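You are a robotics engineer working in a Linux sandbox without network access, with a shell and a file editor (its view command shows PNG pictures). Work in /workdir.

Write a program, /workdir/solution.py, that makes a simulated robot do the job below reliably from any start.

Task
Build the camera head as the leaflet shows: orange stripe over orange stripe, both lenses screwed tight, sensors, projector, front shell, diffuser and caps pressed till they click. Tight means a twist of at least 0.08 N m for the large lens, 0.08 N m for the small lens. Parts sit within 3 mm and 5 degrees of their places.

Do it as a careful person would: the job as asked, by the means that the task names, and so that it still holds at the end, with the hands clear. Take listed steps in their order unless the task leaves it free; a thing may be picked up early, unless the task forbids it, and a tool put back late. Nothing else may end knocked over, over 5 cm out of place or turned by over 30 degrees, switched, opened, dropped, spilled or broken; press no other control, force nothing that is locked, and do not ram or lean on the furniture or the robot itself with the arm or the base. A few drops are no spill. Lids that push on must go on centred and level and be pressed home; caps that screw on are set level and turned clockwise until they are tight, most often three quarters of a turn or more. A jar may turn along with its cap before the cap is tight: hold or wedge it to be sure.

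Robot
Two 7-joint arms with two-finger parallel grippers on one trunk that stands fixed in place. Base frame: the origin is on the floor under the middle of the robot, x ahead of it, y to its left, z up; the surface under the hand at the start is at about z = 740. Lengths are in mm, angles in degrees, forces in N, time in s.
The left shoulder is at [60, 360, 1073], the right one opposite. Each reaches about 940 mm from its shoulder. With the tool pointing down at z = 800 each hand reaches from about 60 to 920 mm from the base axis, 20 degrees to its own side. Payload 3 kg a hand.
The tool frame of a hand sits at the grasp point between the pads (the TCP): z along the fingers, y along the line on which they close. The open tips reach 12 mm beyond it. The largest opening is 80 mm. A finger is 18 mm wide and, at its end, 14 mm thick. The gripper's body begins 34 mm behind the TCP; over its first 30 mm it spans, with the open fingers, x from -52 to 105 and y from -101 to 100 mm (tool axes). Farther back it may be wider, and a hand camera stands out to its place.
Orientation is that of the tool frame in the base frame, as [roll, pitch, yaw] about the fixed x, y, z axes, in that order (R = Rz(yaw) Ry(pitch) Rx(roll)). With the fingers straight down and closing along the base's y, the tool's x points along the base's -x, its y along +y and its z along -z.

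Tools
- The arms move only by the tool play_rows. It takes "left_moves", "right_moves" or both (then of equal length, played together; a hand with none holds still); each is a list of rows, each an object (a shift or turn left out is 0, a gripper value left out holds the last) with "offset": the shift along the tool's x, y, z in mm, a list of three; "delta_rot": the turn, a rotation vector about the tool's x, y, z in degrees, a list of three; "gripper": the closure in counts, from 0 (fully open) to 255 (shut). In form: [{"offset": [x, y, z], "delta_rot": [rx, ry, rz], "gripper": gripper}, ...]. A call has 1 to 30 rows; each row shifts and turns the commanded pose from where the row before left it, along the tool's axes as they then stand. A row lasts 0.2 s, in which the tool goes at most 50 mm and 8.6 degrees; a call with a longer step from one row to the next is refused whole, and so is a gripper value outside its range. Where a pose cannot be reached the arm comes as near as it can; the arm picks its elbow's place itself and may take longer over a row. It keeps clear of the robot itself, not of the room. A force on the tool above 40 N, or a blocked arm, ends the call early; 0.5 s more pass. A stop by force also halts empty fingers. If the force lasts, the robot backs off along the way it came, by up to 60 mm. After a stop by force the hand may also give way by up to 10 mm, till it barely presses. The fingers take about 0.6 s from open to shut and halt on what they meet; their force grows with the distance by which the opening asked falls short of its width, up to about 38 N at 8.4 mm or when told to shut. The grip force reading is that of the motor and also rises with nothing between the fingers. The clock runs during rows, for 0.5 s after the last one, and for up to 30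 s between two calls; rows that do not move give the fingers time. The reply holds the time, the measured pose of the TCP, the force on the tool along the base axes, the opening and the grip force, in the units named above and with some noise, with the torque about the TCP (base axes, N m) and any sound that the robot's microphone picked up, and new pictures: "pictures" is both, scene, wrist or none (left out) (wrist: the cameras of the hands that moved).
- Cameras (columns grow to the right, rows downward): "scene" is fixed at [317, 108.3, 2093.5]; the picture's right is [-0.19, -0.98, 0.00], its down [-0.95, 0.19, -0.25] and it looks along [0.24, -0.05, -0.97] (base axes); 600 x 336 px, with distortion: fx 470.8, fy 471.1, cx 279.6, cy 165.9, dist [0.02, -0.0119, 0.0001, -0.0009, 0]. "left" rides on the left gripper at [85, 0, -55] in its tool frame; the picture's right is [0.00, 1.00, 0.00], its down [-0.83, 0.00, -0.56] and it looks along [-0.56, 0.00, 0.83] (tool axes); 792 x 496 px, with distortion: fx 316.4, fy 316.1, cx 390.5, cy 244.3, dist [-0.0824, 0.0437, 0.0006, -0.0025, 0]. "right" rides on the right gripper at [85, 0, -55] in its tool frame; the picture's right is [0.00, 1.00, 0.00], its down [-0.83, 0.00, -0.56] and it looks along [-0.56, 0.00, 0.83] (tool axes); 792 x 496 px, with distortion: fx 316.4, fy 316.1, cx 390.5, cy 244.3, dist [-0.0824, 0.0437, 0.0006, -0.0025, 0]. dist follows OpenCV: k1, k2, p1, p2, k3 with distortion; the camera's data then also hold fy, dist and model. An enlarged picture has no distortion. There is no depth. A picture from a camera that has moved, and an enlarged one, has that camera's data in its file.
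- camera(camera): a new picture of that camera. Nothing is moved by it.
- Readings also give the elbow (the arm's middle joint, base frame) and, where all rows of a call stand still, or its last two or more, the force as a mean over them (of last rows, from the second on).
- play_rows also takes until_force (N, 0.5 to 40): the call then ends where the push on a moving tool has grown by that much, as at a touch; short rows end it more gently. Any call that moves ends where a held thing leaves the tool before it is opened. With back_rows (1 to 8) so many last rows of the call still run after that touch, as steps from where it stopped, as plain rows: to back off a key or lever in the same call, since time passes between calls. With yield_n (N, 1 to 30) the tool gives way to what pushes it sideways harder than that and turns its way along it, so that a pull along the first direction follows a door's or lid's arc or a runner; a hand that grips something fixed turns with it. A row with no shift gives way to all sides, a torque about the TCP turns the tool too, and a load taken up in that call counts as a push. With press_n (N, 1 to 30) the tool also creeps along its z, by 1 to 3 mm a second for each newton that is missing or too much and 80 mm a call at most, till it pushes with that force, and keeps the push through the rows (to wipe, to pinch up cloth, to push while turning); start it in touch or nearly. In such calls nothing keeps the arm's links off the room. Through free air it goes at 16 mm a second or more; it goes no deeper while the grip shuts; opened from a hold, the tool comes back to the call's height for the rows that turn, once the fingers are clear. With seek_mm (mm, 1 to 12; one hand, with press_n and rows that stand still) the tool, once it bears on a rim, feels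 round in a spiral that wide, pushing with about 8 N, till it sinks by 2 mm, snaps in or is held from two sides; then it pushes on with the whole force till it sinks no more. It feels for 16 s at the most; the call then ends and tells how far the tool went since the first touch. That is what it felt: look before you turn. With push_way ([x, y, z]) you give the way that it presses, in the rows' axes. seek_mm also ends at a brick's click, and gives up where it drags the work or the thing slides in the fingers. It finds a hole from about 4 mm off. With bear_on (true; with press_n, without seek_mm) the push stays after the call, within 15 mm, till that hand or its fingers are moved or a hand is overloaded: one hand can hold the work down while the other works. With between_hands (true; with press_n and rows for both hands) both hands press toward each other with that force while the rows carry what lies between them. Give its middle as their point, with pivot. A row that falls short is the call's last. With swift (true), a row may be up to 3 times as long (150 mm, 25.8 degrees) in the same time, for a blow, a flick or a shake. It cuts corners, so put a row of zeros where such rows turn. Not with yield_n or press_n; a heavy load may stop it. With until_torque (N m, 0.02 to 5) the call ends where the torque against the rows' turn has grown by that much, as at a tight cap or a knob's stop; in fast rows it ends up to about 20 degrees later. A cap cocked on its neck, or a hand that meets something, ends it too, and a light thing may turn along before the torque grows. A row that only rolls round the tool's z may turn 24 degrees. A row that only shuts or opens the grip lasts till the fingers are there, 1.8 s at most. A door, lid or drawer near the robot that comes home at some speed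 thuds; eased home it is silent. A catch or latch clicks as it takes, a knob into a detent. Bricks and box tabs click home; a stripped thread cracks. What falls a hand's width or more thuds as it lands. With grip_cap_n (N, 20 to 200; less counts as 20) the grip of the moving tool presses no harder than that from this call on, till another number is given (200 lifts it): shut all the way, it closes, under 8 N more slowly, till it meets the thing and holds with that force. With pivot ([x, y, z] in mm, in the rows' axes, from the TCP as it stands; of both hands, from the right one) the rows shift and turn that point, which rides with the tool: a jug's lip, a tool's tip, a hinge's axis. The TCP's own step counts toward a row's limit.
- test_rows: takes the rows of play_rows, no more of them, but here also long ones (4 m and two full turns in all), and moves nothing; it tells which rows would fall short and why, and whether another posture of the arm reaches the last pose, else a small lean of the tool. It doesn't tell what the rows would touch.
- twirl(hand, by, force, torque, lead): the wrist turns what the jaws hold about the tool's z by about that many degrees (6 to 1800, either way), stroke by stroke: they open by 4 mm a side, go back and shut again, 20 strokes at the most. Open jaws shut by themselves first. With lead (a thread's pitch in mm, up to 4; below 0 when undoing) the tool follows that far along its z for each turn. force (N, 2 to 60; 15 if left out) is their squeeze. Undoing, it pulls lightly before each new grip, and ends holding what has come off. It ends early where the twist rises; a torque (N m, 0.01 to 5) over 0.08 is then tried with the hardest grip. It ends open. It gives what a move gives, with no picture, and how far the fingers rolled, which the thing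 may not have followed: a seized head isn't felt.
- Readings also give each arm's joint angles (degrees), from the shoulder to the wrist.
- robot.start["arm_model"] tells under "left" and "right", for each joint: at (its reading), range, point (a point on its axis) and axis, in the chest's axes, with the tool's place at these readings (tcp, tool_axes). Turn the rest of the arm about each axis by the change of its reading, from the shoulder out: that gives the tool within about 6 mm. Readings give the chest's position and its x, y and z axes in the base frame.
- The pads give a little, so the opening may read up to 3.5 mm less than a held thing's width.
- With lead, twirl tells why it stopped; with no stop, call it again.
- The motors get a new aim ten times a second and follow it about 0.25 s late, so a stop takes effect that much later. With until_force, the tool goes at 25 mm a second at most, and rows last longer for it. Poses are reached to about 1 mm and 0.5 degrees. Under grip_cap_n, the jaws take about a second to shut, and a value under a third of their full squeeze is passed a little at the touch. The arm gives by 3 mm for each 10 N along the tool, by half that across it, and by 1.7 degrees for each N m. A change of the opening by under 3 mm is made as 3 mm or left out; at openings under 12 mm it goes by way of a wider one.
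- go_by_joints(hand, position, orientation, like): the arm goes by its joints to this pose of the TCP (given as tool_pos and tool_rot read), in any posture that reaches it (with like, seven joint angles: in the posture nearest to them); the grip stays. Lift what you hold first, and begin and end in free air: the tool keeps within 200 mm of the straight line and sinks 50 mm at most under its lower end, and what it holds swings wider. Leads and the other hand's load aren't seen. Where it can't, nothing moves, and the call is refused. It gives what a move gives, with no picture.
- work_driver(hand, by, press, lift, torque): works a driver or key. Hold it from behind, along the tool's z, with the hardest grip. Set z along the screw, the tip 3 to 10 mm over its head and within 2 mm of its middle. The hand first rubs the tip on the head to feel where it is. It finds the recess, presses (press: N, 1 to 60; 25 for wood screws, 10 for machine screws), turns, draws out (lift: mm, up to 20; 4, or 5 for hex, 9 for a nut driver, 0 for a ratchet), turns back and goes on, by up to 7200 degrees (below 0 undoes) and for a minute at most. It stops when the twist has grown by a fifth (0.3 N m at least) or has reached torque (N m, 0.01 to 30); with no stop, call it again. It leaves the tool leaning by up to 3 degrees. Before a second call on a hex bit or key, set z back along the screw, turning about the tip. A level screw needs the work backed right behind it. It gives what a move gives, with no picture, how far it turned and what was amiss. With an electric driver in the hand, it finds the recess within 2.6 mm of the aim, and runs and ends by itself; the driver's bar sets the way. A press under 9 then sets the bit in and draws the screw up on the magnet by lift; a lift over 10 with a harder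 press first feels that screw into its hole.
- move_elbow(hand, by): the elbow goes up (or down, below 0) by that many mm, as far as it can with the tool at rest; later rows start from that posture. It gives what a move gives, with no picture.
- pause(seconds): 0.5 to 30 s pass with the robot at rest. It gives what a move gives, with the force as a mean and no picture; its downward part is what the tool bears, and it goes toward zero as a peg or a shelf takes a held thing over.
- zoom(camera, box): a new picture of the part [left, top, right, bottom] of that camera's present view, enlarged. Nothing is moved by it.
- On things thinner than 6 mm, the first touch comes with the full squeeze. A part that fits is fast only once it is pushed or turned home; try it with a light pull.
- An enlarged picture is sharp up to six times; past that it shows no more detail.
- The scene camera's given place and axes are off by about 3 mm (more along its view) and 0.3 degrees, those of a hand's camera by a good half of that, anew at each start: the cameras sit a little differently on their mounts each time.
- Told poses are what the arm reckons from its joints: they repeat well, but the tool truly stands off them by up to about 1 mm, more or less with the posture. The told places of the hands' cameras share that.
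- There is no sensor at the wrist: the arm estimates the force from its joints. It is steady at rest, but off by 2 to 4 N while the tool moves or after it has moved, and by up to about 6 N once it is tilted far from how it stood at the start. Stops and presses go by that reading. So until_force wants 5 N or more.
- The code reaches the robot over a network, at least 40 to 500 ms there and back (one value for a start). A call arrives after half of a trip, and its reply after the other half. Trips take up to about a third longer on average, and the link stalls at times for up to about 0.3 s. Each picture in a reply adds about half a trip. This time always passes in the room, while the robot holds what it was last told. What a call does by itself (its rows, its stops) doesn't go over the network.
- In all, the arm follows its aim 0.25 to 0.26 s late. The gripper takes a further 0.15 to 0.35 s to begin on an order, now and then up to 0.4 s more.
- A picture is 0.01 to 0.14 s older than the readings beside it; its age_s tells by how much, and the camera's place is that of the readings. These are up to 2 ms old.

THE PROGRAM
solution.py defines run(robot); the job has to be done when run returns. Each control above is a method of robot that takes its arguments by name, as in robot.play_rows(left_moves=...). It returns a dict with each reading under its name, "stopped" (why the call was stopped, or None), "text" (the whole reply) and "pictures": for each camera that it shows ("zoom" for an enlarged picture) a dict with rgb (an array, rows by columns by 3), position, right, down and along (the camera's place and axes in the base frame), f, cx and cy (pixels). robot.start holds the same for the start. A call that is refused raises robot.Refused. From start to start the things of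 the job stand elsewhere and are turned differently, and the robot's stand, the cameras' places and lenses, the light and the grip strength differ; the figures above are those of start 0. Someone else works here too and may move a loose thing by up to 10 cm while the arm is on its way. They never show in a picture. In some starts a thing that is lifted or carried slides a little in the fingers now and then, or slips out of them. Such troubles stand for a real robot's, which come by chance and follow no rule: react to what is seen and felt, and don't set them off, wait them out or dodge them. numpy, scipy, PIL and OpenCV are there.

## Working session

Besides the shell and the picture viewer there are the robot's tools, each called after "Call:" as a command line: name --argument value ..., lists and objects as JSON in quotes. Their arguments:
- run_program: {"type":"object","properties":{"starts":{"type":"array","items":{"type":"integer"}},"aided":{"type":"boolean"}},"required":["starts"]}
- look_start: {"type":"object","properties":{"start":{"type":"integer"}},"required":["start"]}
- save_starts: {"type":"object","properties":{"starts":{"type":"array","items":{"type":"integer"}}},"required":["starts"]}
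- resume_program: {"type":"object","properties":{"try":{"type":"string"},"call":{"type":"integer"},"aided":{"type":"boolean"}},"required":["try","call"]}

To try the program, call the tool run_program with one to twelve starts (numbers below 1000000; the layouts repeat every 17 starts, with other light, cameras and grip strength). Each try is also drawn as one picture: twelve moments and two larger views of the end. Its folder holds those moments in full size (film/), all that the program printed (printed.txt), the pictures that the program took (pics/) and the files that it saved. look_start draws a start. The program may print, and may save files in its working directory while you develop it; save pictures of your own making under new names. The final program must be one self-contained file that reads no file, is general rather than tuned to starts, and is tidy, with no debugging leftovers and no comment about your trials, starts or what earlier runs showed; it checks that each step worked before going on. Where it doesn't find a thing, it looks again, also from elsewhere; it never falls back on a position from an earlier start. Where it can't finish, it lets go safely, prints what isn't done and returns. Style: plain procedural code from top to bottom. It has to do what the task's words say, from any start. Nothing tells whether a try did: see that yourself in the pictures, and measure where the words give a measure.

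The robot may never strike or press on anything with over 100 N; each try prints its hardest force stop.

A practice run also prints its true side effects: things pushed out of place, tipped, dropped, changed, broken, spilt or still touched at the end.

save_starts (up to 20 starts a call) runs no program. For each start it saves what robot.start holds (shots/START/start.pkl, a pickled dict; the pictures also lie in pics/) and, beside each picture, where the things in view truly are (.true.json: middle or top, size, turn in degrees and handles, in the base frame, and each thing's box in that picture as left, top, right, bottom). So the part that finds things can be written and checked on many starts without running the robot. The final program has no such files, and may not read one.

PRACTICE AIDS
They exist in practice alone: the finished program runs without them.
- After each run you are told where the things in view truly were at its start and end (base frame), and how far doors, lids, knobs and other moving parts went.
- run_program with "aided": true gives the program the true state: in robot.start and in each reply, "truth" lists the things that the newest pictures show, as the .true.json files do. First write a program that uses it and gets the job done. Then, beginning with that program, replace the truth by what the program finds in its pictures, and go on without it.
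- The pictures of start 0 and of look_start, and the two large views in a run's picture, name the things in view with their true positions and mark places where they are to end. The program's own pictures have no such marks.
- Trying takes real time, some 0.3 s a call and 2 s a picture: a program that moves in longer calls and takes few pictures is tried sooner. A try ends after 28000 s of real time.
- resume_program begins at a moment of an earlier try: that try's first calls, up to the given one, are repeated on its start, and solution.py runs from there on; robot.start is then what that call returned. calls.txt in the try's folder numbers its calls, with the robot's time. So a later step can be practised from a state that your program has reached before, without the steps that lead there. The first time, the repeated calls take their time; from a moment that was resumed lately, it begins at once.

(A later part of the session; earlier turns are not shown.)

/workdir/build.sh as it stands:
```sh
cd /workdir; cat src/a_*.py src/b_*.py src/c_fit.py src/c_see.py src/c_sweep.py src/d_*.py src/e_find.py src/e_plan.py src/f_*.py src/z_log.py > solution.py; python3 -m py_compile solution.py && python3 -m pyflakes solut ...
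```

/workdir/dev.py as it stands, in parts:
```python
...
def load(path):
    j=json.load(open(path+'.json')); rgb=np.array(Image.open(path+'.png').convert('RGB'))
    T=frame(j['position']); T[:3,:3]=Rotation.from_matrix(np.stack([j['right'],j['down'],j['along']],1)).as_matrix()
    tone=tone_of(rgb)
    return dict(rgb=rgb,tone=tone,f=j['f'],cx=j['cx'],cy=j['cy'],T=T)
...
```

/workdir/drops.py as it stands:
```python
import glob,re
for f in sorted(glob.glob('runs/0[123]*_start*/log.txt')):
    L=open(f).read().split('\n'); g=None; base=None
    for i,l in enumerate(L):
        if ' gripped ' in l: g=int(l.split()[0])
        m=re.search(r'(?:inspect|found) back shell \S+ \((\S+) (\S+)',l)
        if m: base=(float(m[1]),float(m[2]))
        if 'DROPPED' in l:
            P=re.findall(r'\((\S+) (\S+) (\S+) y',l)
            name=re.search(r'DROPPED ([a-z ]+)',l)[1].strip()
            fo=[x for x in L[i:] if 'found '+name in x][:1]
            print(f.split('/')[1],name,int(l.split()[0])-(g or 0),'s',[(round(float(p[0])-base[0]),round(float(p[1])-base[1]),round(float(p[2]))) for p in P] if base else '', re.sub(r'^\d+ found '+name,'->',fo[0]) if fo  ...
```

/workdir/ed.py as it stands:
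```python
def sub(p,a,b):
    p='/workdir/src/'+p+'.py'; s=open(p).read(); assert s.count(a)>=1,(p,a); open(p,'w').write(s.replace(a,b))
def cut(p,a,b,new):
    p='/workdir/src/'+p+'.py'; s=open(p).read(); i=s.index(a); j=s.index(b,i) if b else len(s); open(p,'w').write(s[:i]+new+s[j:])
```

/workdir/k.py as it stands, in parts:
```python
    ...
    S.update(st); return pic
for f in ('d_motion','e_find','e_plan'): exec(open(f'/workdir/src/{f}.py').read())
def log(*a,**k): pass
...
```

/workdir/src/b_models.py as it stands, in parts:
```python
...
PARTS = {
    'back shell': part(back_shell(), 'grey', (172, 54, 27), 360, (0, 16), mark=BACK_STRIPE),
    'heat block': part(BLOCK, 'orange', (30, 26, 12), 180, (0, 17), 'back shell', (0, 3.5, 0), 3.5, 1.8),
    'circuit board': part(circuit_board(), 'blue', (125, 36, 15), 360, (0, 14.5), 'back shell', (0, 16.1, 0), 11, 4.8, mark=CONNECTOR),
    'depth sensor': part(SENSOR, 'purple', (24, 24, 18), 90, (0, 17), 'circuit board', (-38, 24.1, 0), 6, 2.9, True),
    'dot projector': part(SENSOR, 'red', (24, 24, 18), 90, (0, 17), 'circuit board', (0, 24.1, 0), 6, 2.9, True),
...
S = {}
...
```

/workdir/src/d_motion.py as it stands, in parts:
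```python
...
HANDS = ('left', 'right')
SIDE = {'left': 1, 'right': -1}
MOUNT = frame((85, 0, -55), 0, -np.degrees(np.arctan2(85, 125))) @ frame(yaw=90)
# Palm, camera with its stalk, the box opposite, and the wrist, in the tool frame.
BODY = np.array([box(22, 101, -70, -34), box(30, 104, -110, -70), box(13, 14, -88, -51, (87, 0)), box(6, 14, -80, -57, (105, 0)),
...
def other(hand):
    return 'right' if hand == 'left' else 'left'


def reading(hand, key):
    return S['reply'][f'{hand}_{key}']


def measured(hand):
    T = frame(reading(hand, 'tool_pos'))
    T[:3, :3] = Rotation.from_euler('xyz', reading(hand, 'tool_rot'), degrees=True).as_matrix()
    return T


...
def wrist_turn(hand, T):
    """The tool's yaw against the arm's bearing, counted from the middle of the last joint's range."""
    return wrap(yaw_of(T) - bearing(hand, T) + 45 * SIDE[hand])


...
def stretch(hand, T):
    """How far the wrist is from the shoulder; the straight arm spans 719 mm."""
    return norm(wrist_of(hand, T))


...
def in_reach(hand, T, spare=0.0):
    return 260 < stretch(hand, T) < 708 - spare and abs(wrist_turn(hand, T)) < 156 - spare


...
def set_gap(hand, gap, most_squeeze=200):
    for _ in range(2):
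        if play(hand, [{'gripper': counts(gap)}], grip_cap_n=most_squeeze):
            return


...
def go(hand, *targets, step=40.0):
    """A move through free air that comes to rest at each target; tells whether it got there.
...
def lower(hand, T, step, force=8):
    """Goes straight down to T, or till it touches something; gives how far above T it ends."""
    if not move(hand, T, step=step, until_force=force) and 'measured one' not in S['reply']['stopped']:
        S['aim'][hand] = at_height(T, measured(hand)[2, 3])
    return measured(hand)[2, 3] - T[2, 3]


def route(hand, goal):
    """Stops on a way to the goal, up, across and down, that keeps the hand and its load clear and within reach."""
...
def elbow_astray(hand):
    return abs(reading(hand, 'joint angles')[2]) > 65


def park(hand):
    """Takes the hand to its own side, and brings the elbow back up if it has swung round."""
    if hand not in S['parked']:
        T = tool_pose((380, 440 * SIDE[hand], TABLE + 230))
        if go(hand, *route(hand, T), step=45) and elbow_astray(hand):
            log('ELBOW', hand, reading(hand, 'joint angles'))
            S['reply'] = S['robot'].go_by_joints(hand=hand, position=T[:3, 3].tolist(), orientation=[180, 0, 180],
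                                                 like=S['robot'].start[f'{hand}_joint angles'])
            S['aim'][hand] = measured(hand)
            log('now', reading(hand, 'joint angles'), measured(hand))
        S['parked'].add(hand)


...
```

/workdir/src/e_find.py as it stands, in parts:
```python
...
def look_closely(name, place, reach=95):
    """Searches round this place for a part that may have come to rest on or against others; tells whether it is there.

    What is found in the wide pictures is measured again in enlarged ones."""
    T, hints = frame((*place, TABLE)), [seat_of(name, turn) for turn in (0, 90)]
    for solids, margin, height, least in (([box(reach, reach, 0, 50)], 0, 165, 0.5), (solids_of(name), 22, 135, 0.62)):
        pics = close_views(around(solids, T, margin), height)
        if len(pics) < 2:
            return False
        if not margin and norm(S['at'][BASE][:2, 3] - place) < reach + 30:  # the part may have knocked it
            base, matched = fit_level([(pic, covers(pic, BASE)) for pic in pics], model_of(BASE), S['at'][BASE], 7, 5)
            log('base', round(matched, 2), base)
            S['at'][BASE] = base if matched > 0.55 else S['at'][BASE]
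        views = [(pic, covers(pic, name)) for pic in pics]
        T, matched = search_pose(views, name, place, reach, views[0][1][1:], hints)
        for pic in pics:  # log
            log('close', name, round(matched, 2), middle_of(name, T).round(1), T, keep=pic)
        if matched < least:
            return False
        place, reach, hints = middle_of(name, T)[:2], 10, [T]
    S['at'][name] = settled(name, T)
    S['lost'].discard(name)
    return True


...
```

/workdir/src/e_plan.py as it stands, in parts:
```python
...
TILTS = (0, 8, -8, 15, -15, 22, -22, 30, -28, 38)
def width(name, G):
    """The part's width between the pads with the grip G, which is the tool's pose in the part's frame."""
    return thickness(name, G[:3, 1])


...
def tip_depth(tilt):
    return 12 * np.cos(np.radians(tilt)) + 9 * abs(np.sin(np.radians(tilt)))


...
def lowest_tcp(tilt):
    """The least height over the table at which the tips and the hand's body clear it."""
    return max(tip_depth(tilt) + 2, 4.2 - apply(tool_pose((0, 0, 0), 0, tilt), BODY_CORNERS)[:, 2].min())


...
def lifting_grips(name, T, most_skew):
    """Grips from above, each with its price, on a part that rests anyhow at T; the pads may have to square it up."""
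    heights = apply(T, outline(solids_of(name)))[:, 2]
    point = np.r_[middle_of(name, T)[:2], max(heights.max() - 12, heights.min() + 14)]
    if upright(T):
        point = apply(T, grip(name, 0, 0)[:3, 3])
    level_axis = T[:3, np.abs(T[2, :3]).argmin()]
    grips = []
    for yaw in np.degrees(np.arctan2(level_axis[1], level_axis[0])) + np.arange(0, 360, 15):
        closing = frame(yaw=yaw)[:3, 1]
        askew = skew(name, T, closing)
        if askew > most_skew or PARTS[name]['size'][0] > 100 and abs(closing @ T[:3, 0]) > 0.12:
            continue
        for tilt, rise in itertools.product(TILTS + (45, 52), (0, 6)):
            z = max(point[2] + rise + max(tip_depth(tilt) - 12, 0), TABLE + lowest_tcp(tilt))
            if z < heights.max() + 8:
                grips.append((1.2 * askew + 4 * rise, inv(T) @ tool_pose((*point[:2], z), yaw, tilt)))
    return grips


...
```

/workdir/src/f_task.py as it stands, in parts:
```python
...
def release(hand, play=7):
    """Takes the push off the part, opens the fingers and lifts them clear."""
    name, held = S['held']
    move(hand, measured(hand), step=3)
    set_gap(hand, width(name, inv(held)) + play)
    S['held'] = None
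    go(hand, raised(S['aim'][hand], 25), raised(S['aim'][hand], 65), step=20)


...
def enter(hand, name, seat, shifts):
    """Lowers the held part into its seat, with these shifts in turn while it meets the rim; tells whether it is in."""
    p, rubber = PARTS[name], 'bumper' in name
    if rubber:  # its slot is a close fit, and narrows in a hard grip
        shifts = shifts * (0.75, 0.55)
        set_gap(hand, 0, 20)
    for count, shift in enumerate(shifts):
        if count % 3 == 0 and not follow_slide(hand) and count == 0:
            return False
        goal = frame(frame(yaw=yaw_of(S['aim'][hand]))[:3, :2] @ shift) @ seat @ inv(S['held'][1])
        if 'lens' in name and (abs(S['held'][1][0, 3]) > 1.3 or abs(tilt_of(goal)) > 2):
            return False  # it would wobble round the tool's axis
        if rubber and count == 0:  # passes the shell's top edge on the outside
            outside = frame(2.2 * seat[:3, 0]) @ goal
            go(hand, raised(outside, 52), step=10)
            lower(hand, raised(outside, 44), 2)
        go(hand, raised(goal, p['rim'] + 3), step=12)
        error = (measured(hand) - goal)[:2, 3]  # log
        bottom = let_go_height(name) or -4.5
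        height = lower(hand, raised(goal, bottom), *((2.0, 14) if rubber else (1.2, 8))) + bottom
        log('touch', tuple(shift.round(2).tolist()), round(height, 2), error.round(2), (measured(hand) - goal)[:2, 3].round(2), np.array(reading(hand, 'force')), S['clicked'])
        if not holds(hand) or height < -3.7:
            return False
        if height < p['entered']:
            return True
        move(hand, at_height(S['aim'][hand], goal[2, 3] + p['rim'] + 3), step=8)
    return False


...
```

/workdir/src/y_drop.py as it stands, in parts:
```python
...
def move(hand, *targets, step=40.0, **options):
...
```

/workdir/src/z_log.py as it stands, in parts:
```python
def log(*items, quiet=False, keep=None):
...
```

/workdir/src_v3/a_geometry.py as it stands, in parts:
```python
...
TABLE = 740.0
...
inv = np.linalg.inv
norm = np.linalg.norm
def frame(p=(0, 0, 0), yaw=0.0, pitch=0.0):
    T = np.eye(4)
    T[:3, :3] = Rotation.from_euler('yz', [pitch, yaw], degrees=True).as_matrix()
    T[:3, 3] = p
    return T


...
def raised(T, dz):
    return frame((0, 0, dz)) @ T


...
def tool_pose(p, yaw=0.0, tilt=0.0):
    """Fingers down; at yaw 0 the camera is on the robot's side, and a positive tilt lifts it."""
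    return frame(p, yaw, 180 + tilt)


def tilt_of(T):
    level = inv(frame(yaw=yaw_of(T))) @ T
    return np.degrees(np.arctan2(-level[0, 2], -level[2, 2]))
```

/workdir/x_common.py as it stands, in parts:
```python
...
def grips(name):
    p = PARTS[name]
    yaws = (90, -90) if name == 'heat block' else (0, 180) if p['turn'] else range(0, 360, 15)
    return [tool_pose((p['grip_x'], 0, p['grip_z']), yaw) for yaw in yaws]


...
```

View /workdir/pics/a.png

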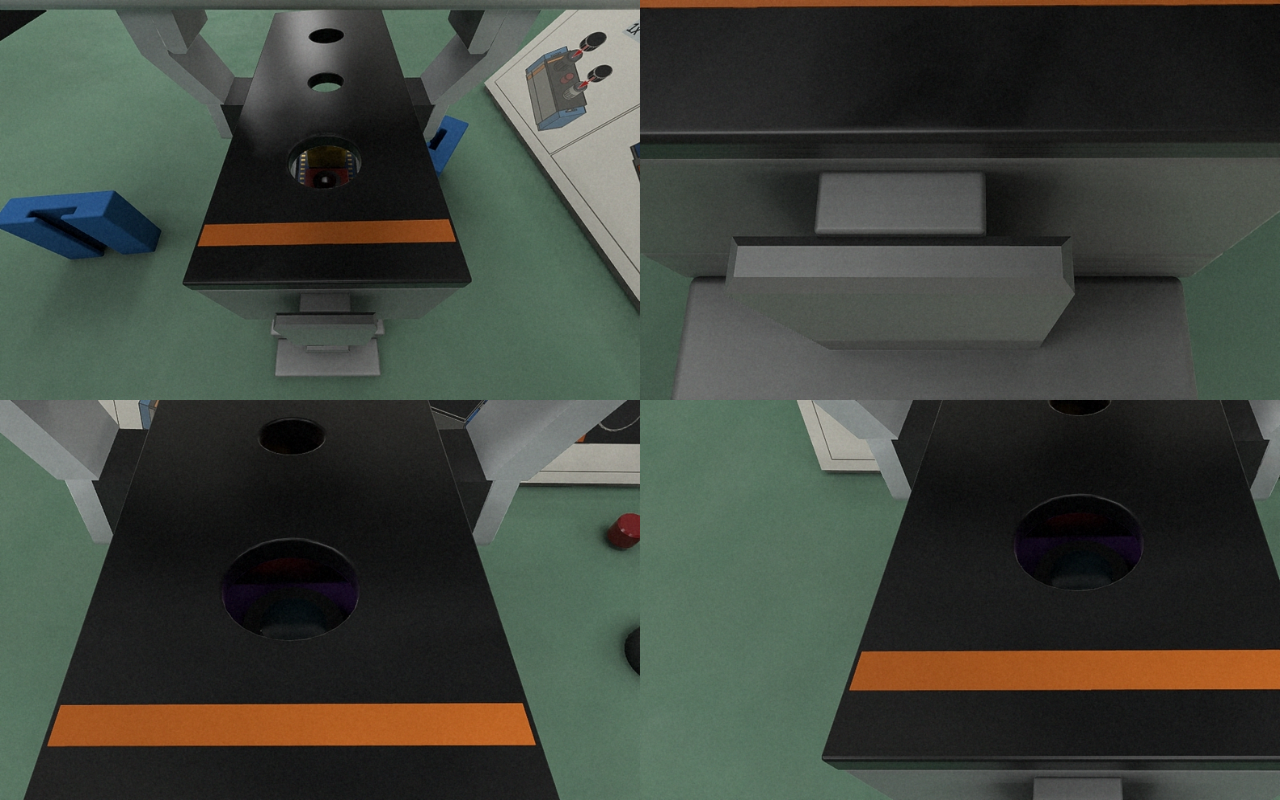

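```bash
cd /workdir && python3 - <<'EOF'
import pickle,numpy as np
np.set_printoptions(precision=2,suppress=True)
for n in (82,85,86,87,88):
    pic,st=pickle.load(open(f'runs/042_start1005/kept{n}.pkl','rb'))
    print(n,pic['hand'],2*(abs(pic['fingers'][0][1][1])-7.3),pic['tool'][:3,3], st['held'] and st['held'][1])
EOF
cat runs/042_start1005/printed.txt; ls runs/042_start1005/pics | sed -n 170,180p
```

```text
82 right 54.6 [692.7 -37.5 785.2] [[-1.    0.   -0.    0.26]
 [ 0.    1.    0.    0.  ]
 [ 0.    0.   -1.   27.15]
 [ 0.    0.    0.    1.  ]]
85 right 54.6 [696.4 -38.9 827.2] [[-1.    0.   -0.    0.26]
 [ 0.    1.    0.    0.  ]
 [ 0.    0.   -1.   27.15]
 [ 0.    0.    0.    1.  ]]
86 right 60.49999999999999 [724.8  18.9 852.7] None
87 right 53.9 [708.   -1.1 905. ] None
88 right 53.9 [735.3 -57.6 904.7] None
Not fitted: first bumper, second bumper, small lens, large lens, diffuser, large cap, small cap
331_zoom.png
334_zoom.json
334_zoom.png
336_zoom.json
336_zoom.png
338_zoom.json
338_zoom.png
356_zoom.json
356_zoom.png
361_zoom.json
361_zoom.png
```

```bash
cd /workdir && grep -h -A1 "pressed" runs/042_start*/log.txt runs/033_start*/log.txt | grep -B1 "home front" | grep pressed | cut -c1-80 | tr '\n' ';'; cat > solution.py <<'EOF'
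def show(r):
    print(r['clock'], r['right_tool_pos'], r['right_tool_rot'], r['right_force'], r['right_finger_gap'], r['right_grip_force'], r['text'][-200:].replace('\n', ' | '))


def run(robot):
    show(robot.start)
    robot.camera(camera='right')
    show(robot.play_rows(right_moves=[{'gripper': 61}], grip_cap_n=200, pictures='wrist'))
    for k in range(4):
        show(robot.play_rows(right_moves=[{'offset': [0, 0, -10]}], pictures='wrist'))
    show(robot.play_rows(right_moves=[{'gripper': 0}], pictures='wrist'))
EOF
```

```text
768 pressed [-3.8 4.6 22.6] 12.0 True;509 pressed [-6.9 4.2 23.1] 14.2 True;528 pressed [0.1 -1.3 17.1] 9.3 True;467 pressed [-3.6 4.3 25.5] 12.3 True;601 pressed [-6.1 -4.9 24.9] 14.3 True;395 pressed [-2.9 -1.8 21] 12.3 True;578 pressed [-3.7 -1.9 27] 12.1 True;661 pressed [-2.5 3.3 22.9] 14.2 True;339 pressed [-4.1 -2.2 20.9] 11.9 True;319 pressed [-6.4 -5.9 20.7] 12.0 True;369 pressed [-5.2 2.4 21.7] 11.8 True;325 pressed [-1.6 0.4 19.8] 9.7 True;468 pressed [-2.9 -0.3 28.2] 12.3 True;412 pressed [-5.4 -3.2 22.6] 11.8 True;427 pressed [-5.2 -3 23.8] 12.0 True;473 pressed [-7.2 3.2 24.4] 14.1 True;493 pressed [-3.1 2.7 23.3] 11.9 True;398 pressed [-4.6 -0.6 23.2] 11.7 True;315 pressed [-5.5 -1.9 26.5] 12.1 True;
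```

Call:
resume_program --try "042_start1005" --call 307

```text
start 1005: the program ran to its end; ended at 538 s after 7 calls; force stops 0; side effects: ch front is still touched; picture: runs/043_start1005/film.png
truly, at the start (base frame, mm): camera back shell middle [696.0, -39.0, 753.0], turned 88.0 degrees; copper heat block middle [874.0, 241.0, 746.0], turned -64.0 degrees; circuit board middle [610.0, 172.0, 747.0], turned 3.0 degrees; end bumper middle [766.0, -13.0, 762.0], turned -37.0 degrees; end bumper middle [564.0, -51.0, 762.0], turned 93.0 degrees; depth sensor middle [743.0, 183.0, 749.0], turned -125.0 degrees; dot projector middle [727.0, 93.0, 749.0], turned -117.0 degrees; colour sensor middle [766.0, 237.0, 749.0], turned 111.0 degrees; camera front shell middle [496.0, -268.0, 758.0], turned -82.0 degrees; large lens middle [610.0, -200.0, 758.0], turned -62.0 degrees; large lens cap middle [740.0, -203.0, 746.0], turned -112.0 degrees; small lens middle [679.0, -288.0, 755.0], turned -51.0 degrees; small lens cap middle [797.0, -271.0, 746.0], turned -110.0 degrees; projector diffuser middle [818.0, -202.0, 747.0], turned -120.0 degrees
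truly, at the end (base frame, mm): camera back shell middle [683.0, -38.0, 790.0], turned 88.0 degrees; copper heat block middle [683.0, -39.0, 786.0], turned -93.0 degrees; circuit board middle [683.0, -38.0, 800.0], turned 88.0 degrees; end bumper middle [766.0, -13.0, 762.0], turned -37.0 degrees; end bumper middle [564.0, -51.0, 762.0], turned 93.0 degrees; depth sensor middle [681.0, -76.0, 809.0], turned -92.0 degrees; dot projector middle [683.0, -38.0, 809.0], turned -92.0 degrees; colour sensor middle [684.0, 0.0, 809.0], turned -92.0 degrees; camera front shell middle [683.0, -38.0, 808.0], turned 88.0 degrees; large lens middle [610.0, -200.0, 758.0], turned -62.0 degrees; large lens cap middle [740.0, -203.0, 746.0], turned -112.0 degrees; small lens middle [679.0, -288.0, 755.0], turned -51.0 degrees; small lens cap middle [797.0, -271.0, 746.0], turned -110.0 degrees; projector diffuser middle [818.0, -202.0, 747.0], turned -120.0 degrees; leaflet middle [956.0, -98.0, 873.0], turned -91.0 degrees
529.5 [696.3, -38.1, 780.3] [179.4, 0.2, -92.2] [4.5, -2.5, 1.4] 53.7 33.9 ght_elbow: [369.0, -323.0, 1170.9] | right joints allow a turn about the tool's z of: [200.0, -170.0] | chest position: [-0.1, -0.0, 1073.2] | chest axes: [[1.0, 0.0, 0.0], [0.0, 1.0, 0.0], [0.0, 0.0, 1.0]]
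531.4 [696.7, -38.2, 780.0] [179.2, 0.2, -92.2] [0.7, -1.5, 3.2] 60.5 0.2 ght_elbow: [370.0, -322.1, 1170.1] | right joints allow a turn about the tool's z of: [200.0, -170.0] | chest position: [-0.1, -0.0, 1073.2] | chest axes: [[1.0, 0.0, 0.0], [0.0, 1.0, 0.0], [0.0, 0.0, 1.0]]
532.4 [695.7, -37.8, 786.8] [179.3, 0.2, -92.2] [1.9, -0.3, -5.2] 60.5 0.1 bow: [368.0, -323.0, 1175.2] | right joints allow a turn about the tool's z of: [200.0, -170.0] | chest position: [0.1, -0.0, 1073.2] | chest axes: [[1.0, 0.0, -0.0002], [0.0, 1.0, 0.0], [0.0002, 0.0, 1.0]]
533.4 [696.0, -37.8, 797.1] [179.4, 0.2, -92.2] [1.4, -1.3, -6.1] 60.5 0.1 bow: [365.9, -323.8, 1180.9] | right joints allow a turn about the tool's z of: [200.0, -170.0] | chest position: [0.1, -0.0, 1073.2] | chest axes: [[1.0, 0.0, -0.0002], [0.0, 1.0, 0.0], [0.0002, 0.0, 1.0]]
534.5 [696.1, -38.0, 807.6] [179.4, 0.2, -92.2] [2.2, -0.9, -6.8] 60.5 0.1 bow: [364.0, -325.0, 1187.0] | right joints allow a turn about the tool's z of: [200.0, -170.0] | chest position: [0.0, -0.0, 1073.2] | chest axes: [[1.0, 0.0, -0.0001], [0.0, 1.0, 0.0], [0.0001, 0.0, 1.0]]
535.5 [696.1, -38.2, 817.6] [179.4, 0.2, -92.2] [2.1, -0.3, -6.5] 60.5 0.0 bow: [361.7, -325.8, 1193.1] | right joints allow a turn about the tool's z of: [200.0, -170.0] | chest position: [0.1, -0.0, 1073.2] | chest axes: [[1.0, 0.0, -0.0002], [0.0, 1.0, 0.0], [0.0002, 0.0, 1.0]]
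537.4 [696.2, -37.9, 815.7] [179.5, 0.2, -92.2] [0.7, 0.0, -6.6] 79.6 0.0 bow: [361.8, -326.0, 1192.0] | right joints allow a turn about the tool's z of: [200.0, -170.0] | chest position: [0.0, -0.0, 1073.2] | chest axes: [[1.0, 0.0, -0.0001], [0.0, 1.0, 0.0], [0.0001, 0.0, 1.0]]
```

```bash
cd /workdir && sh build.sh; ls runs/043_start1005/pics runs/043_start1005/film; python3 - <<'EOF'
from PIL import Image
import glob,numpy as np
fs=sorted(glob.glob('runs/043_start1005/pics/*right.png'))
ims=[np.array(Image.open(f).convert('RGB').resize((640,400)))[::-1,::-1] for f in (fs[0],fs[-4],fs[-2],fs[-1])]
Image.fromarray(np.vstack([np.hstack(ims[:2]),np.hstack(ims[2:])])).save('pics/a.png')
EOF
```

```text
runs/043_start1005/film:
00_0s.png
01_23s.png
02_51s.png
03_84s.png
04_111s.png
05_140s.png
06_175s.png
07_218s.png
08_276s.png
09_349s.png
10_438s.png
11_538s.png

runs/043_start1005/pics:
352_right.json
352_right.png
353_right.json
353_right.png
354_right.json
354_right.png
355_right.json
355_right.png
356_right.json
356_right.png
357_right.json
357_right.png
358_right.json
358_right.png
```

View /workdir/pics/a.png

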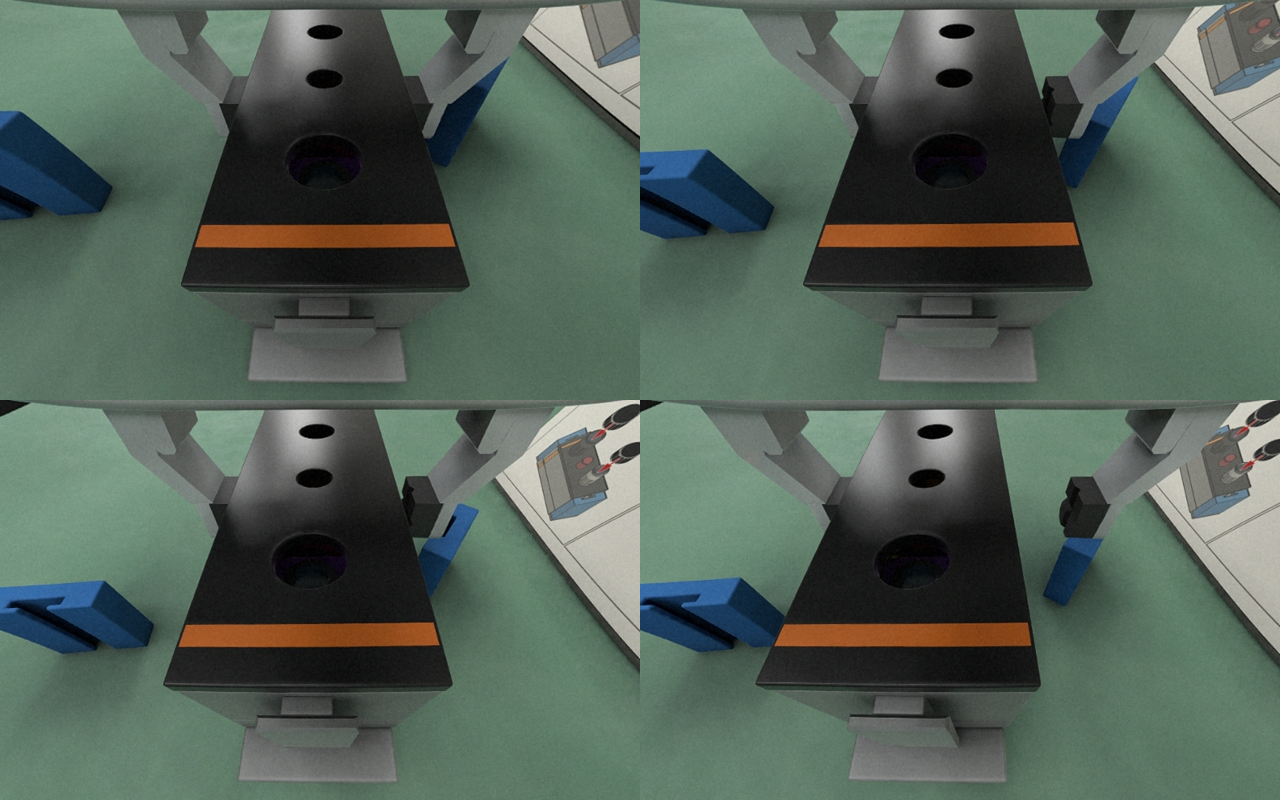

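```bash
cd /workdir && cat > solution.py <<'EOF'
def show(tag, r):
    print(tag, r['clock'], r['right_tool_pos'], r['right_force'], r['right_finger_gap'], r['right_grip_force'], r['stopped'])


def run(robot):
    def rows(tag, *rows, **k):
        r = robot.play_rows(right_moves=list(rows), **k)
        show(tag, r)
        return r

    def test(tag):
        rows(tag + ' open', {'gripper': 61})
        r = rows(tag + ' UP', {'offset': [0, 0, -10]}, {'offset': [0, 0, -10]}, {}, {}, {}, pictures='wrist')
        rows(tag + ' down', {'offset': [0, 0, 10]}, {'offset': [0, 0, 10]}, until_force=12)
        return r['right_force'][2] > -3
    if test('first'):
        return
    rows('shut', {'gripper': 255})
    if test('reshut'):
        return
    rows('push', {'offset': [0, 0, 3]}, {'offset': [0, 0, 3]}, until_force=20)
    if test('push'):
        return
    rows('pitch', {'delta_rot': [0, 4, 0]}, {'delta_rot': [0, 4, 0]}, {'delta_rot': [0, -8, 0]}, until_force=20)
    if test('pitch'):
        return
EOF
```

```text
(no output)
```

Call:
resume_program --try "042_start1005" --call 307

```text
start 1005: the program ran to its end; ended at 554 s after 15 calls; force stops 0; side effects: none; picture: runs/044_start1005/film.png
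truly, at the start (base frame, mm): camera back shell middle [696.0, -39.0, 753.0], turned 88.0 degrees; copper heat block middle [874.0, 241.0, 746.0], turned -64.0 degrees; circuit board middle [610.0, 172.0, 747.0], turned 3.0 degrees; end bumper middle [766.0, -13.0, 762.0], turned -37.0 degrees; end bumper middle [564.0, -51.0, 762.0], turned 93.0 degrees; depth sensor middle [743.0, 183.0, 749.0], turned -125.0 degrees; dot projector middle [727.0, 93.0, 749.0], turned -117.0 degrees; colour sensor middle [766.0, 237.0, 749.0], turned 111.0 degrees; camera front shell middle [496.0, -268.0, 758.0], turned -82.0 degrees; large lens middle [610.0, -200.0, 758.0], turned -62.0 degrees; large lens cap middle [740.0, -203.0, 746.0], turned -112.0 degrees; small lens middle [679.0, -288.0, 755.0], turned -51.0 degrees; small lens cap middle [797.0, -271.0, 746.0], turned -110.0 degrees; projector diffuser middle [818.0, -202.0, 747.0], turned -120.0 degrees
truly, at the end (base frame, mm): camera back shell middle [693.0, -38.0, 753.0], turned 88.0 degrees; circuit board middle [693.0, -38.0, 763.0], turned 88.0 degrees; end bumper middle [766.0, -13.0, 762.0], turned -37.0 degrees; end bumper middle [564.0, -51.0, 762.0], turned 93.0 degrees; depth sensor middle [691.0, -76.0, 773.0], turned -92.0 degrees; dot projector middle [693.0, -38.0, 773.0], turned -92.0 degrees; colour sensor middle [694.0, 0.0, 773.0], turned -92.0 degrees; camera front shell middle [693.0, -38.0, 772.0], turned 88.0 degrees; large lens middle [610.0, -200.0, 758.0], turned -62.0 degrees; large lens cap middle [740.0, -203.0, 746.0], turned -112.0 degrees; small lens middle [679.0, -288.0, 755.0], turned -51.0 degrees; small lens cap middle [797.0, -271.0, 746.0], turned -110.0 degrees; projector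 diffuser middle [818.0, -202.0, 747.0], turned -120.0 degrees; leaflet middle [956.0, -98.0, 873.0], turned -91.0 degrees
first open 531.1 [696.7, -38.0, 780.0] [2.1, -3.9, 2.7] 60.5 0.0 None
first UP 532.8 [695.7, -37.9, 797.7] [2.0, -0.9, -4.8] 60.5 0.1 None
first down 534.4 [696.7, -38.1, 780.2] [1.3, -2.7, 0.2] 60.7 0.8 None
shut 536.2 [694.7, -37.2, 780.1] [0.0, -0.4, 1.3] 53.7 37.0 None
reshut open 537.9 [696.1, -37.4, 780.1] [0.9, -0.3, 1.3] 60.7 0.1 None
reshut UP 539.6 [696.1, -38.0, 797.4] [1.7, -0.5, -5.5] 60.7 0.1 None
reshut down 541.2 [696.5, -37.9, 779.9] [1.3, -2.5, 1.3] 60.7 0.0 None
push 542.3 [696.8, -37.8, 779.7] [0.8, -4.8, 11.4] 60.7 0.5 None
push open 543.2 [696.8, -37.8, 779.8] [0.2, -5.1, 11.9] 60.9 0.9 None
push UP 544.9 [696.2, -37.7, 791.4] [1.7, -0.6, -7.4] 60.7 0.0 None
push down 546.8 [696.8, -37.4, 780.1] [-1.5, -1.2, -1.1] 60.7 0.2 stopped in row 2 (right hand): the force on the tool changed by as much as was asked; the commanded pose now lies on the row's line, as far along as the tool got
pitch 548.9 [695.7, -36.6, 780.2] [1.3, -1.1, 2.8] 60.7 0.1 None
pitch open 550.5 [696.5, -37.2, 780.4] [1.0, 0.1, 1.1] 60.7 0.0 None
pitch UP 552.2 [696.1, -37.5, 799.9] [0.4, 0.4, 0.3] 60.7 0.1 None
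pitch down 553.9 [695.8, -37.4, 779.6] [1.6, -2.0, 0.7] 60.7 0.0 None
```

```bash
cd /workdir && sh build.sh; python3 k.py 042_start1004 141,144,147,150 && cp pics/a.png pics/b.png && python3 k.py 042_start1026 87,90 && python3 -c "
from PIL import Image; import numpy as np
Image.fromarray(np.vstack([np.array(Image.open('pics/b.png')),np.array(Image.open('pics/a.png'))])).save('pics/a.png')"
```

```text
(no output)
```

View /workdir/pics/a.png

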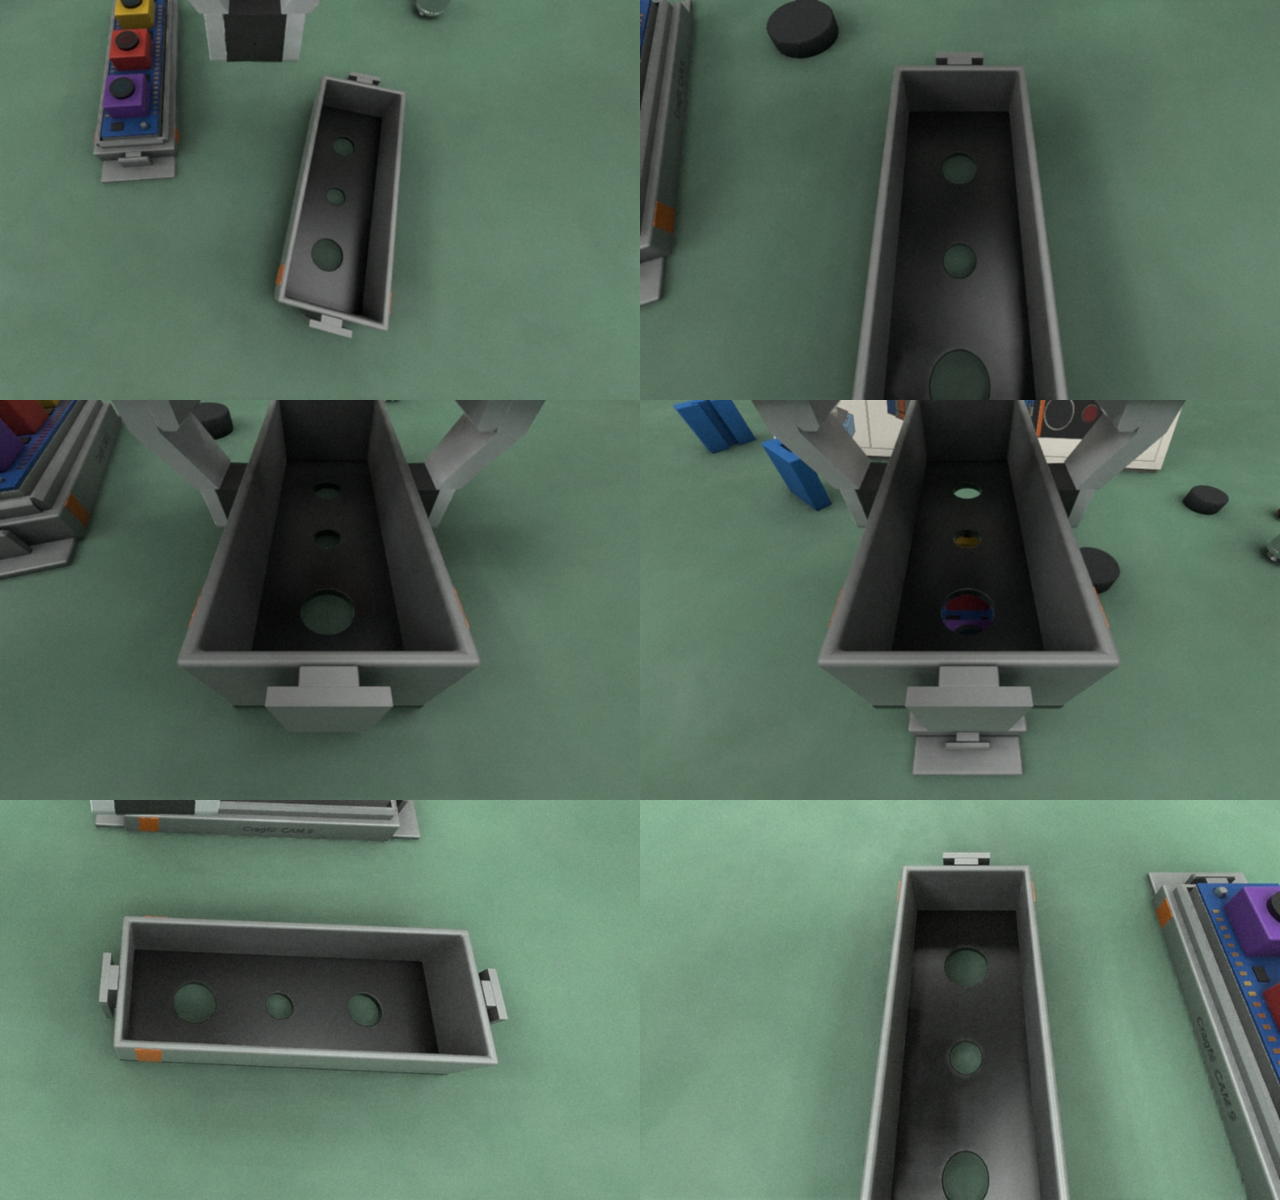

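```bash
cd /workdir && python3 drops.py | grep -v "^038\|^039" | cut -c1-170
```

```text
016_start112 dot projector 5 s [(-77, 61, 814)] -> 0.54 (713.5 201.1 740.0 y57.0) 6 (662.6, 60.3)
025_start123 circuit board 4 s [(-99, 219, 823), (-112, 330, 780)] -> 0.85 (509.9 96.0 740.0 y-155.4) 1 (616.0, -165.6)
025_start124 first bumper 73 s [(-97, 71, 809), (16, 74, 847)] -> 0.91 (550.8 13.3 748.0 y-99.1 lean90) 1 (636.5, -112.7)
025_start124 second bumper 5 s [(-51, 26, 862), (-98, 77, 803)] -> 0.9 (575.9 -78.8 740.0 y-173.8) 1 (635.7, -115.1)
025_start124 small lens 1 s [(-76, 154, 788), (-76, 154, 763)] -> 0.88 (559.5 41.1 740.0 y0.0) 1 (635.4, -113.0)
025_start129 heat block 3 s [(13, 298, 815), (-2, 413, 783)] -> 0.9 (694.6 359.0 740.0 y59.4) 1 (662.7, 60.3)
025_start129 small lens 5 s [(-142, -60, 783), (-106, -26, 779)] -> 0.69 (522.3 8.3 740.0 y-0.0) 1 (662.5, 59.6)
026_start3 diffuser 0 s [(198, -202, 760), (198, -203, 761)] NOT FOUND (541.5, -85.2)
027_start3 small lens 0 s [(140, -216, 761), (140, -217, 761)] NOT FOUND (541.3, -85.1)
031_start136 large lens 3 s [(-86, -92, 874), (-86, -93, 793)] -> 0.58 (694.3 -120.2 740.0 y0.0) 5 (718.4, 29.6)
031_start140 first bumper 6 s [(10, 102, 860), (32, 452, 802)] -> 0.87 (699.7 12.9 740.0 y121.9) 1 (616.5, -165.0)
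031_start141 circuit board 5 s [(-83, 25, 823), (-260, 213, 781)] NOT FOUND (636.5, -111.9)
031_start144 colour sensor 3 s [(95, 206, 833), (134, 282, 782)] -> 0.73 (711.6 281.1 740.0 y70.4) 1 (595.8, 37.9)
031_start145 front shell 2 s [(-130, -123, 791), (-130, -123, 766)] -> 0.77 (489.9 -180.7 740.0 y-107.3) 1 (619.6, -57.5)
031_start145 small lens 5 s [(-88, -158, 817), (32, -163, 786)] -> 0.66 (552.6 -270.9 740.0 y0.0) 3 (620.2, -56.7)
031_start145 small lens 6 s [(-106, 32, 790), (-134, 37, 786)] -> 0.71 (521.8 -21.7 740.0 y0.0) 1 (620.2, -56.7)
031_start145 large lens 2 s [(113, 16, 793), (113, 16, 768)] -> 0.74 (735.2 -41.8 740.0 y0.0) 1 (620.2, -56.8)
031_start152 diffuser 4 s [(18, -208, 870), (1, -306, 784)] -> 0.71 (684.5 -283.4 740.0 y0.0) 1 (688.7, -34.5)
033_start158 circuit board 14 s [(1, 0, 783), (-1, 0, 798)] NOT FOUND (634.7, -112.1)
033_start159 depth sensor 4 s [(-48, 66, 820), (-100, 42, 782)] -> 0.86 (614.1 -25.0 740.0 y27.1) 1 (679.7, -81.9)
033_start159 first bumper 5 s [(-6, 145, 861), (-16, 327, 802)] -> 0.87 (673.2 114.9 740.0 y112.1) 1 (681.2, -81.7)
033_start159 large cap 4 s [(83, -52, 867), (121, -137, 778)] -> 0.83 (777.8 -179.4 740.0 y-0.0) 1 (680.6, -82.9)
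033_start160 front shell 2 s [(-34, -211, 792), (-34, -211, 767)] -> 0.84 (574.8 -341.4 740.0 y-98.6) 1 (609.1, -130.0)
033_start163 depth sensor 4 s [(107, 11, 820), (107, 12, 783)] -> 0.88 (769.5 71.0 740.0 y10.7) 1 (662.4, 59.4)
033_start163 small lens 5 s [(-105, -3, 805), (-104, 2, 786)] -> 0.73 (525.7 61.5 740.0 y0.0) 1 (659.5, 59.8)
033_start163 large lens 5 s [(-56, -160, 875), (-61, -176, 792)] -> 0.8 (481.8 -192.8 755.0 y150.2 lean90) 1 (660.2, 61.3)
033_start166 large lens 2 s [(126, -114, 872), (127, -114, 792)] -> 0.66 (735.1 -236.4 755.0 y68.7 lean90) 3 (588.8, -137.2)
```

```bash
cd /workdir && cp -r src src_v4 && cat > /tmp/e.py <<'EOF'
from ed import *
sub('d_motion', """SIDE = {'left': 1, 'right': -1}
""", """SIDE = {'left': 1, 'right': -1}
PARK = {hand: tool_pose((380, 440 * SIDE[hand], TABLE + 230)) for hand in HANDS}
""")
sub('d_motion', """    return 260 < stretch(hand, T) < 708 - spare and abs(wrist_turn(hand, T)) < 156 - spare
""", """    \"\"\"Whether the hand can take this pose, with the other one parked.\"\"\"
    return (260 < stretch(hand, T) < 708 - spare and abs(wrist_turn(hand, T)) < 156 - spare
            and norm((T - PARK[other(hand)])[:2, 3]) > 270)
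""")
sub('d_motion', """        T = tool_pose((380, 440 * SIDE[hand], TABLE + 230))
        if go(hand, *route(hand, T), step=45) and elbow_astray(hand):""", """        if go(hand, *route(hand, PARK[hand]), step=45) and elbow_astray(hand):""")
sub('d_motion', "position=T[:3, 3].tolist(), orientation", "position=PARK[hand][:3, 3].tolist(), orientation")
sub('f_task', """        go(hand, raised(goal, p['rim'] + 3), step=12)
        error""", """        if not go(hand, raised(goal, p['rim'] + 3), step=12):
            return False
        error""")
sub('f_task', """    \"\"\"Takes the push off the part, opens the fingers and lifts them clear.\"\"\"
    name, held = S['held']
    move(hand, measured(hand), step=3)
    set_gap(hand, width(name, inv(held)) + play)
    S['held'] = None
    go(hand, raised(S['aim'][hand], 25), raised(S['aim'][hand], 65), step=20)
""", """    \"\"\"Takes the push off the part, opens the fingers and lifts them clear; a pad that clings is rocked loose.\"\"\"
    (name, held), T = S['held'], measured(hand)
    move(hand, T, step=3)
    set_gap(hand, width(name, inv(held)) + play)
    S['held'], unloaded = None, reading(hand, 'force')[2]
    for _ in range(3):
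        move(hand, *[raised(T, 20)] * 4, step=10)
        log('lifted', unloaded, reading(hand, 'force')[2])
        if reading(hand, 'force')[2] > min(unloaded - 4.5, -3) or abs(tilt_of(T)) > 25:
            break
        log('CLINGS')
        lower(hand, T, 5, 12)
        move(hand, T @ frame(pitch=8), T, until_force=20)
    go(hand, raised(T, 65), step=20)
""")
sub('e_plan', """        for tilt, rise in itertools.product(TILTS + (45, 52), (0, 6)):
            z = max(point[2] + rise + max(tip_depth(tilt) - 12, 0), TABLE + lowest_tcp(tilt))
            if z < heights.max() + 8:
                grips.append((1.2 * askew + 4 * rise, inv(T) @ tool_pose((*point[:2], z), yaw, tilt)))
""", """        for tilt, rise, shift in itertools.product(TILTS + (45, 52), (0, 6), shifts):
            z = max(point[2] + rise + max(tip_depth(tilt) - 12, 0), TABLE + lowest_tcp(tilt))
            if z < heights.max() + 8:
                G = inv(T) @ frame((*point[:2], z), yaw) @ tool_pose((shift, 0, 0), 0, tilt)
                grips.append((1.2 * askew + 4 * rise + 30 * bool(shift), G))
""")
sub('e_plan', """    grips = []
    for yaw in np.degrees(np.arctan2(level_axis""", """    grips, shifts = [], np.array([0, 1, -1]) * (40 if PARTS[name]['size'][0] > 100 else 5.5)
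    for yaw in np.degrees(np.arctan2(level_axis""")
sub('e_find', "0, 165, 0.5)", "0, 165, 0.45)")
EOF
PYTHONPATH=/workdir python3 /tmp/e.py; sh build.sh; cat pl.py; sed -n 14,42p src/e_find.py
```

```text
import sys,time
sys.argv=['x']; __name__='lib'
exec(open('/workdir/k.py').read())
L=pickle.load(open('layouts.pkl','rb'))
for st,(at,P) in L.items():
    S.update({'at':dict(at),'leaflet':P,'fitted':[BASE],'held':None,'failed':[],'parked':set(HANDS),'set down':set(),'lost':set(),
      'shoulder':{h:np.array([60,360*SIDE[h],1073.]) for h in HANDS},'aim':{h:tool_pose((380,440*SIDE[h],970)) for h in HANDS}})
    t=time.time(); out=[]
    for n in list(PARTS)[1:]:
        before=list(PARTS)[:list(PARTS).index(n)]
        others=obstacles(n,*before); built=np.vstack([others]+[apply(seat_of(k),filled(PARTS[k]['model']['solids'])) for k in before])
        a,b=[fetching_plan(n,S['at'][n],p,1)[0] for p in (others,built)]
        if b>40: out.append((n,round(a),round(b) if b<1e9 else b) if a<1e9 else (n,a))
    print(st,out,round(time.time()-t,1))
        T = drawn_in(hand, T, 15)
    set_gap(hand, 0)
    travel(hand, T)
    return snap(hand)


def find(names, first=(), least=0):
    """Looks from more and more places till these parts are found; from the least number also for the leaflet."""
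    known = [(solids_of(name), T) for name, T in S['at'].items() if name not in names and name not in S['lost']] + S['paper']
    seen, edge, found = [], [], {}
    for count, (x, y) in enumerate([*first, *VIEWPOINTS], 1):
        pic = look_down(x, y)
        log('look', x, y, keep=pic)
        if count <= least:
            edge += white_edge(pic)
            S['leaflet'], S['paper'] = leaflet_from(edge)
        for may_be in sightings(pic, names, known):
            name = max(may_be, key=lambda n: may_be[n][0])
            if all(distance(middle_of(name, may_be[name][1])[None], *thing) > 4 for thing in known):
                seen.append(may_be)
        found = identify(seen, names)
        if count >= least and all(name in found and found[name][0] > 0.72 - 0.03 * count for name in names):
            break
    for name, (score, T) in found.items():
        S['at'][name] = T
        S['lost'].discard(name)
        log('found', name, round(score, 2), T, count)
    return len(found) == len(names) and (BASE not in names or check_stripe())
```

```bash
cd /workdir && sed -i 's/30 \* bool(shift)/50 * bool(shift)/' src/e_plan.py && sh build.sh && python3 pl.py
```

```text
0 [] 1.9
1 [] 2.5
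2 [] 2.3
3 [] 2.2
4 [('dot projector', 41, 41)] 2.3
5 [] 1.8
6 [] 2.3
7 [('dot projector', 46, 46)] 2.3
9 [('colour sensor', 41, 41)] 2.0
10 [] 2.2
11 [] 2.3
12 [] 2.3
13 [] 2.2
14 [] 2.3
15 [] 2.3
16 [] 2.3
```

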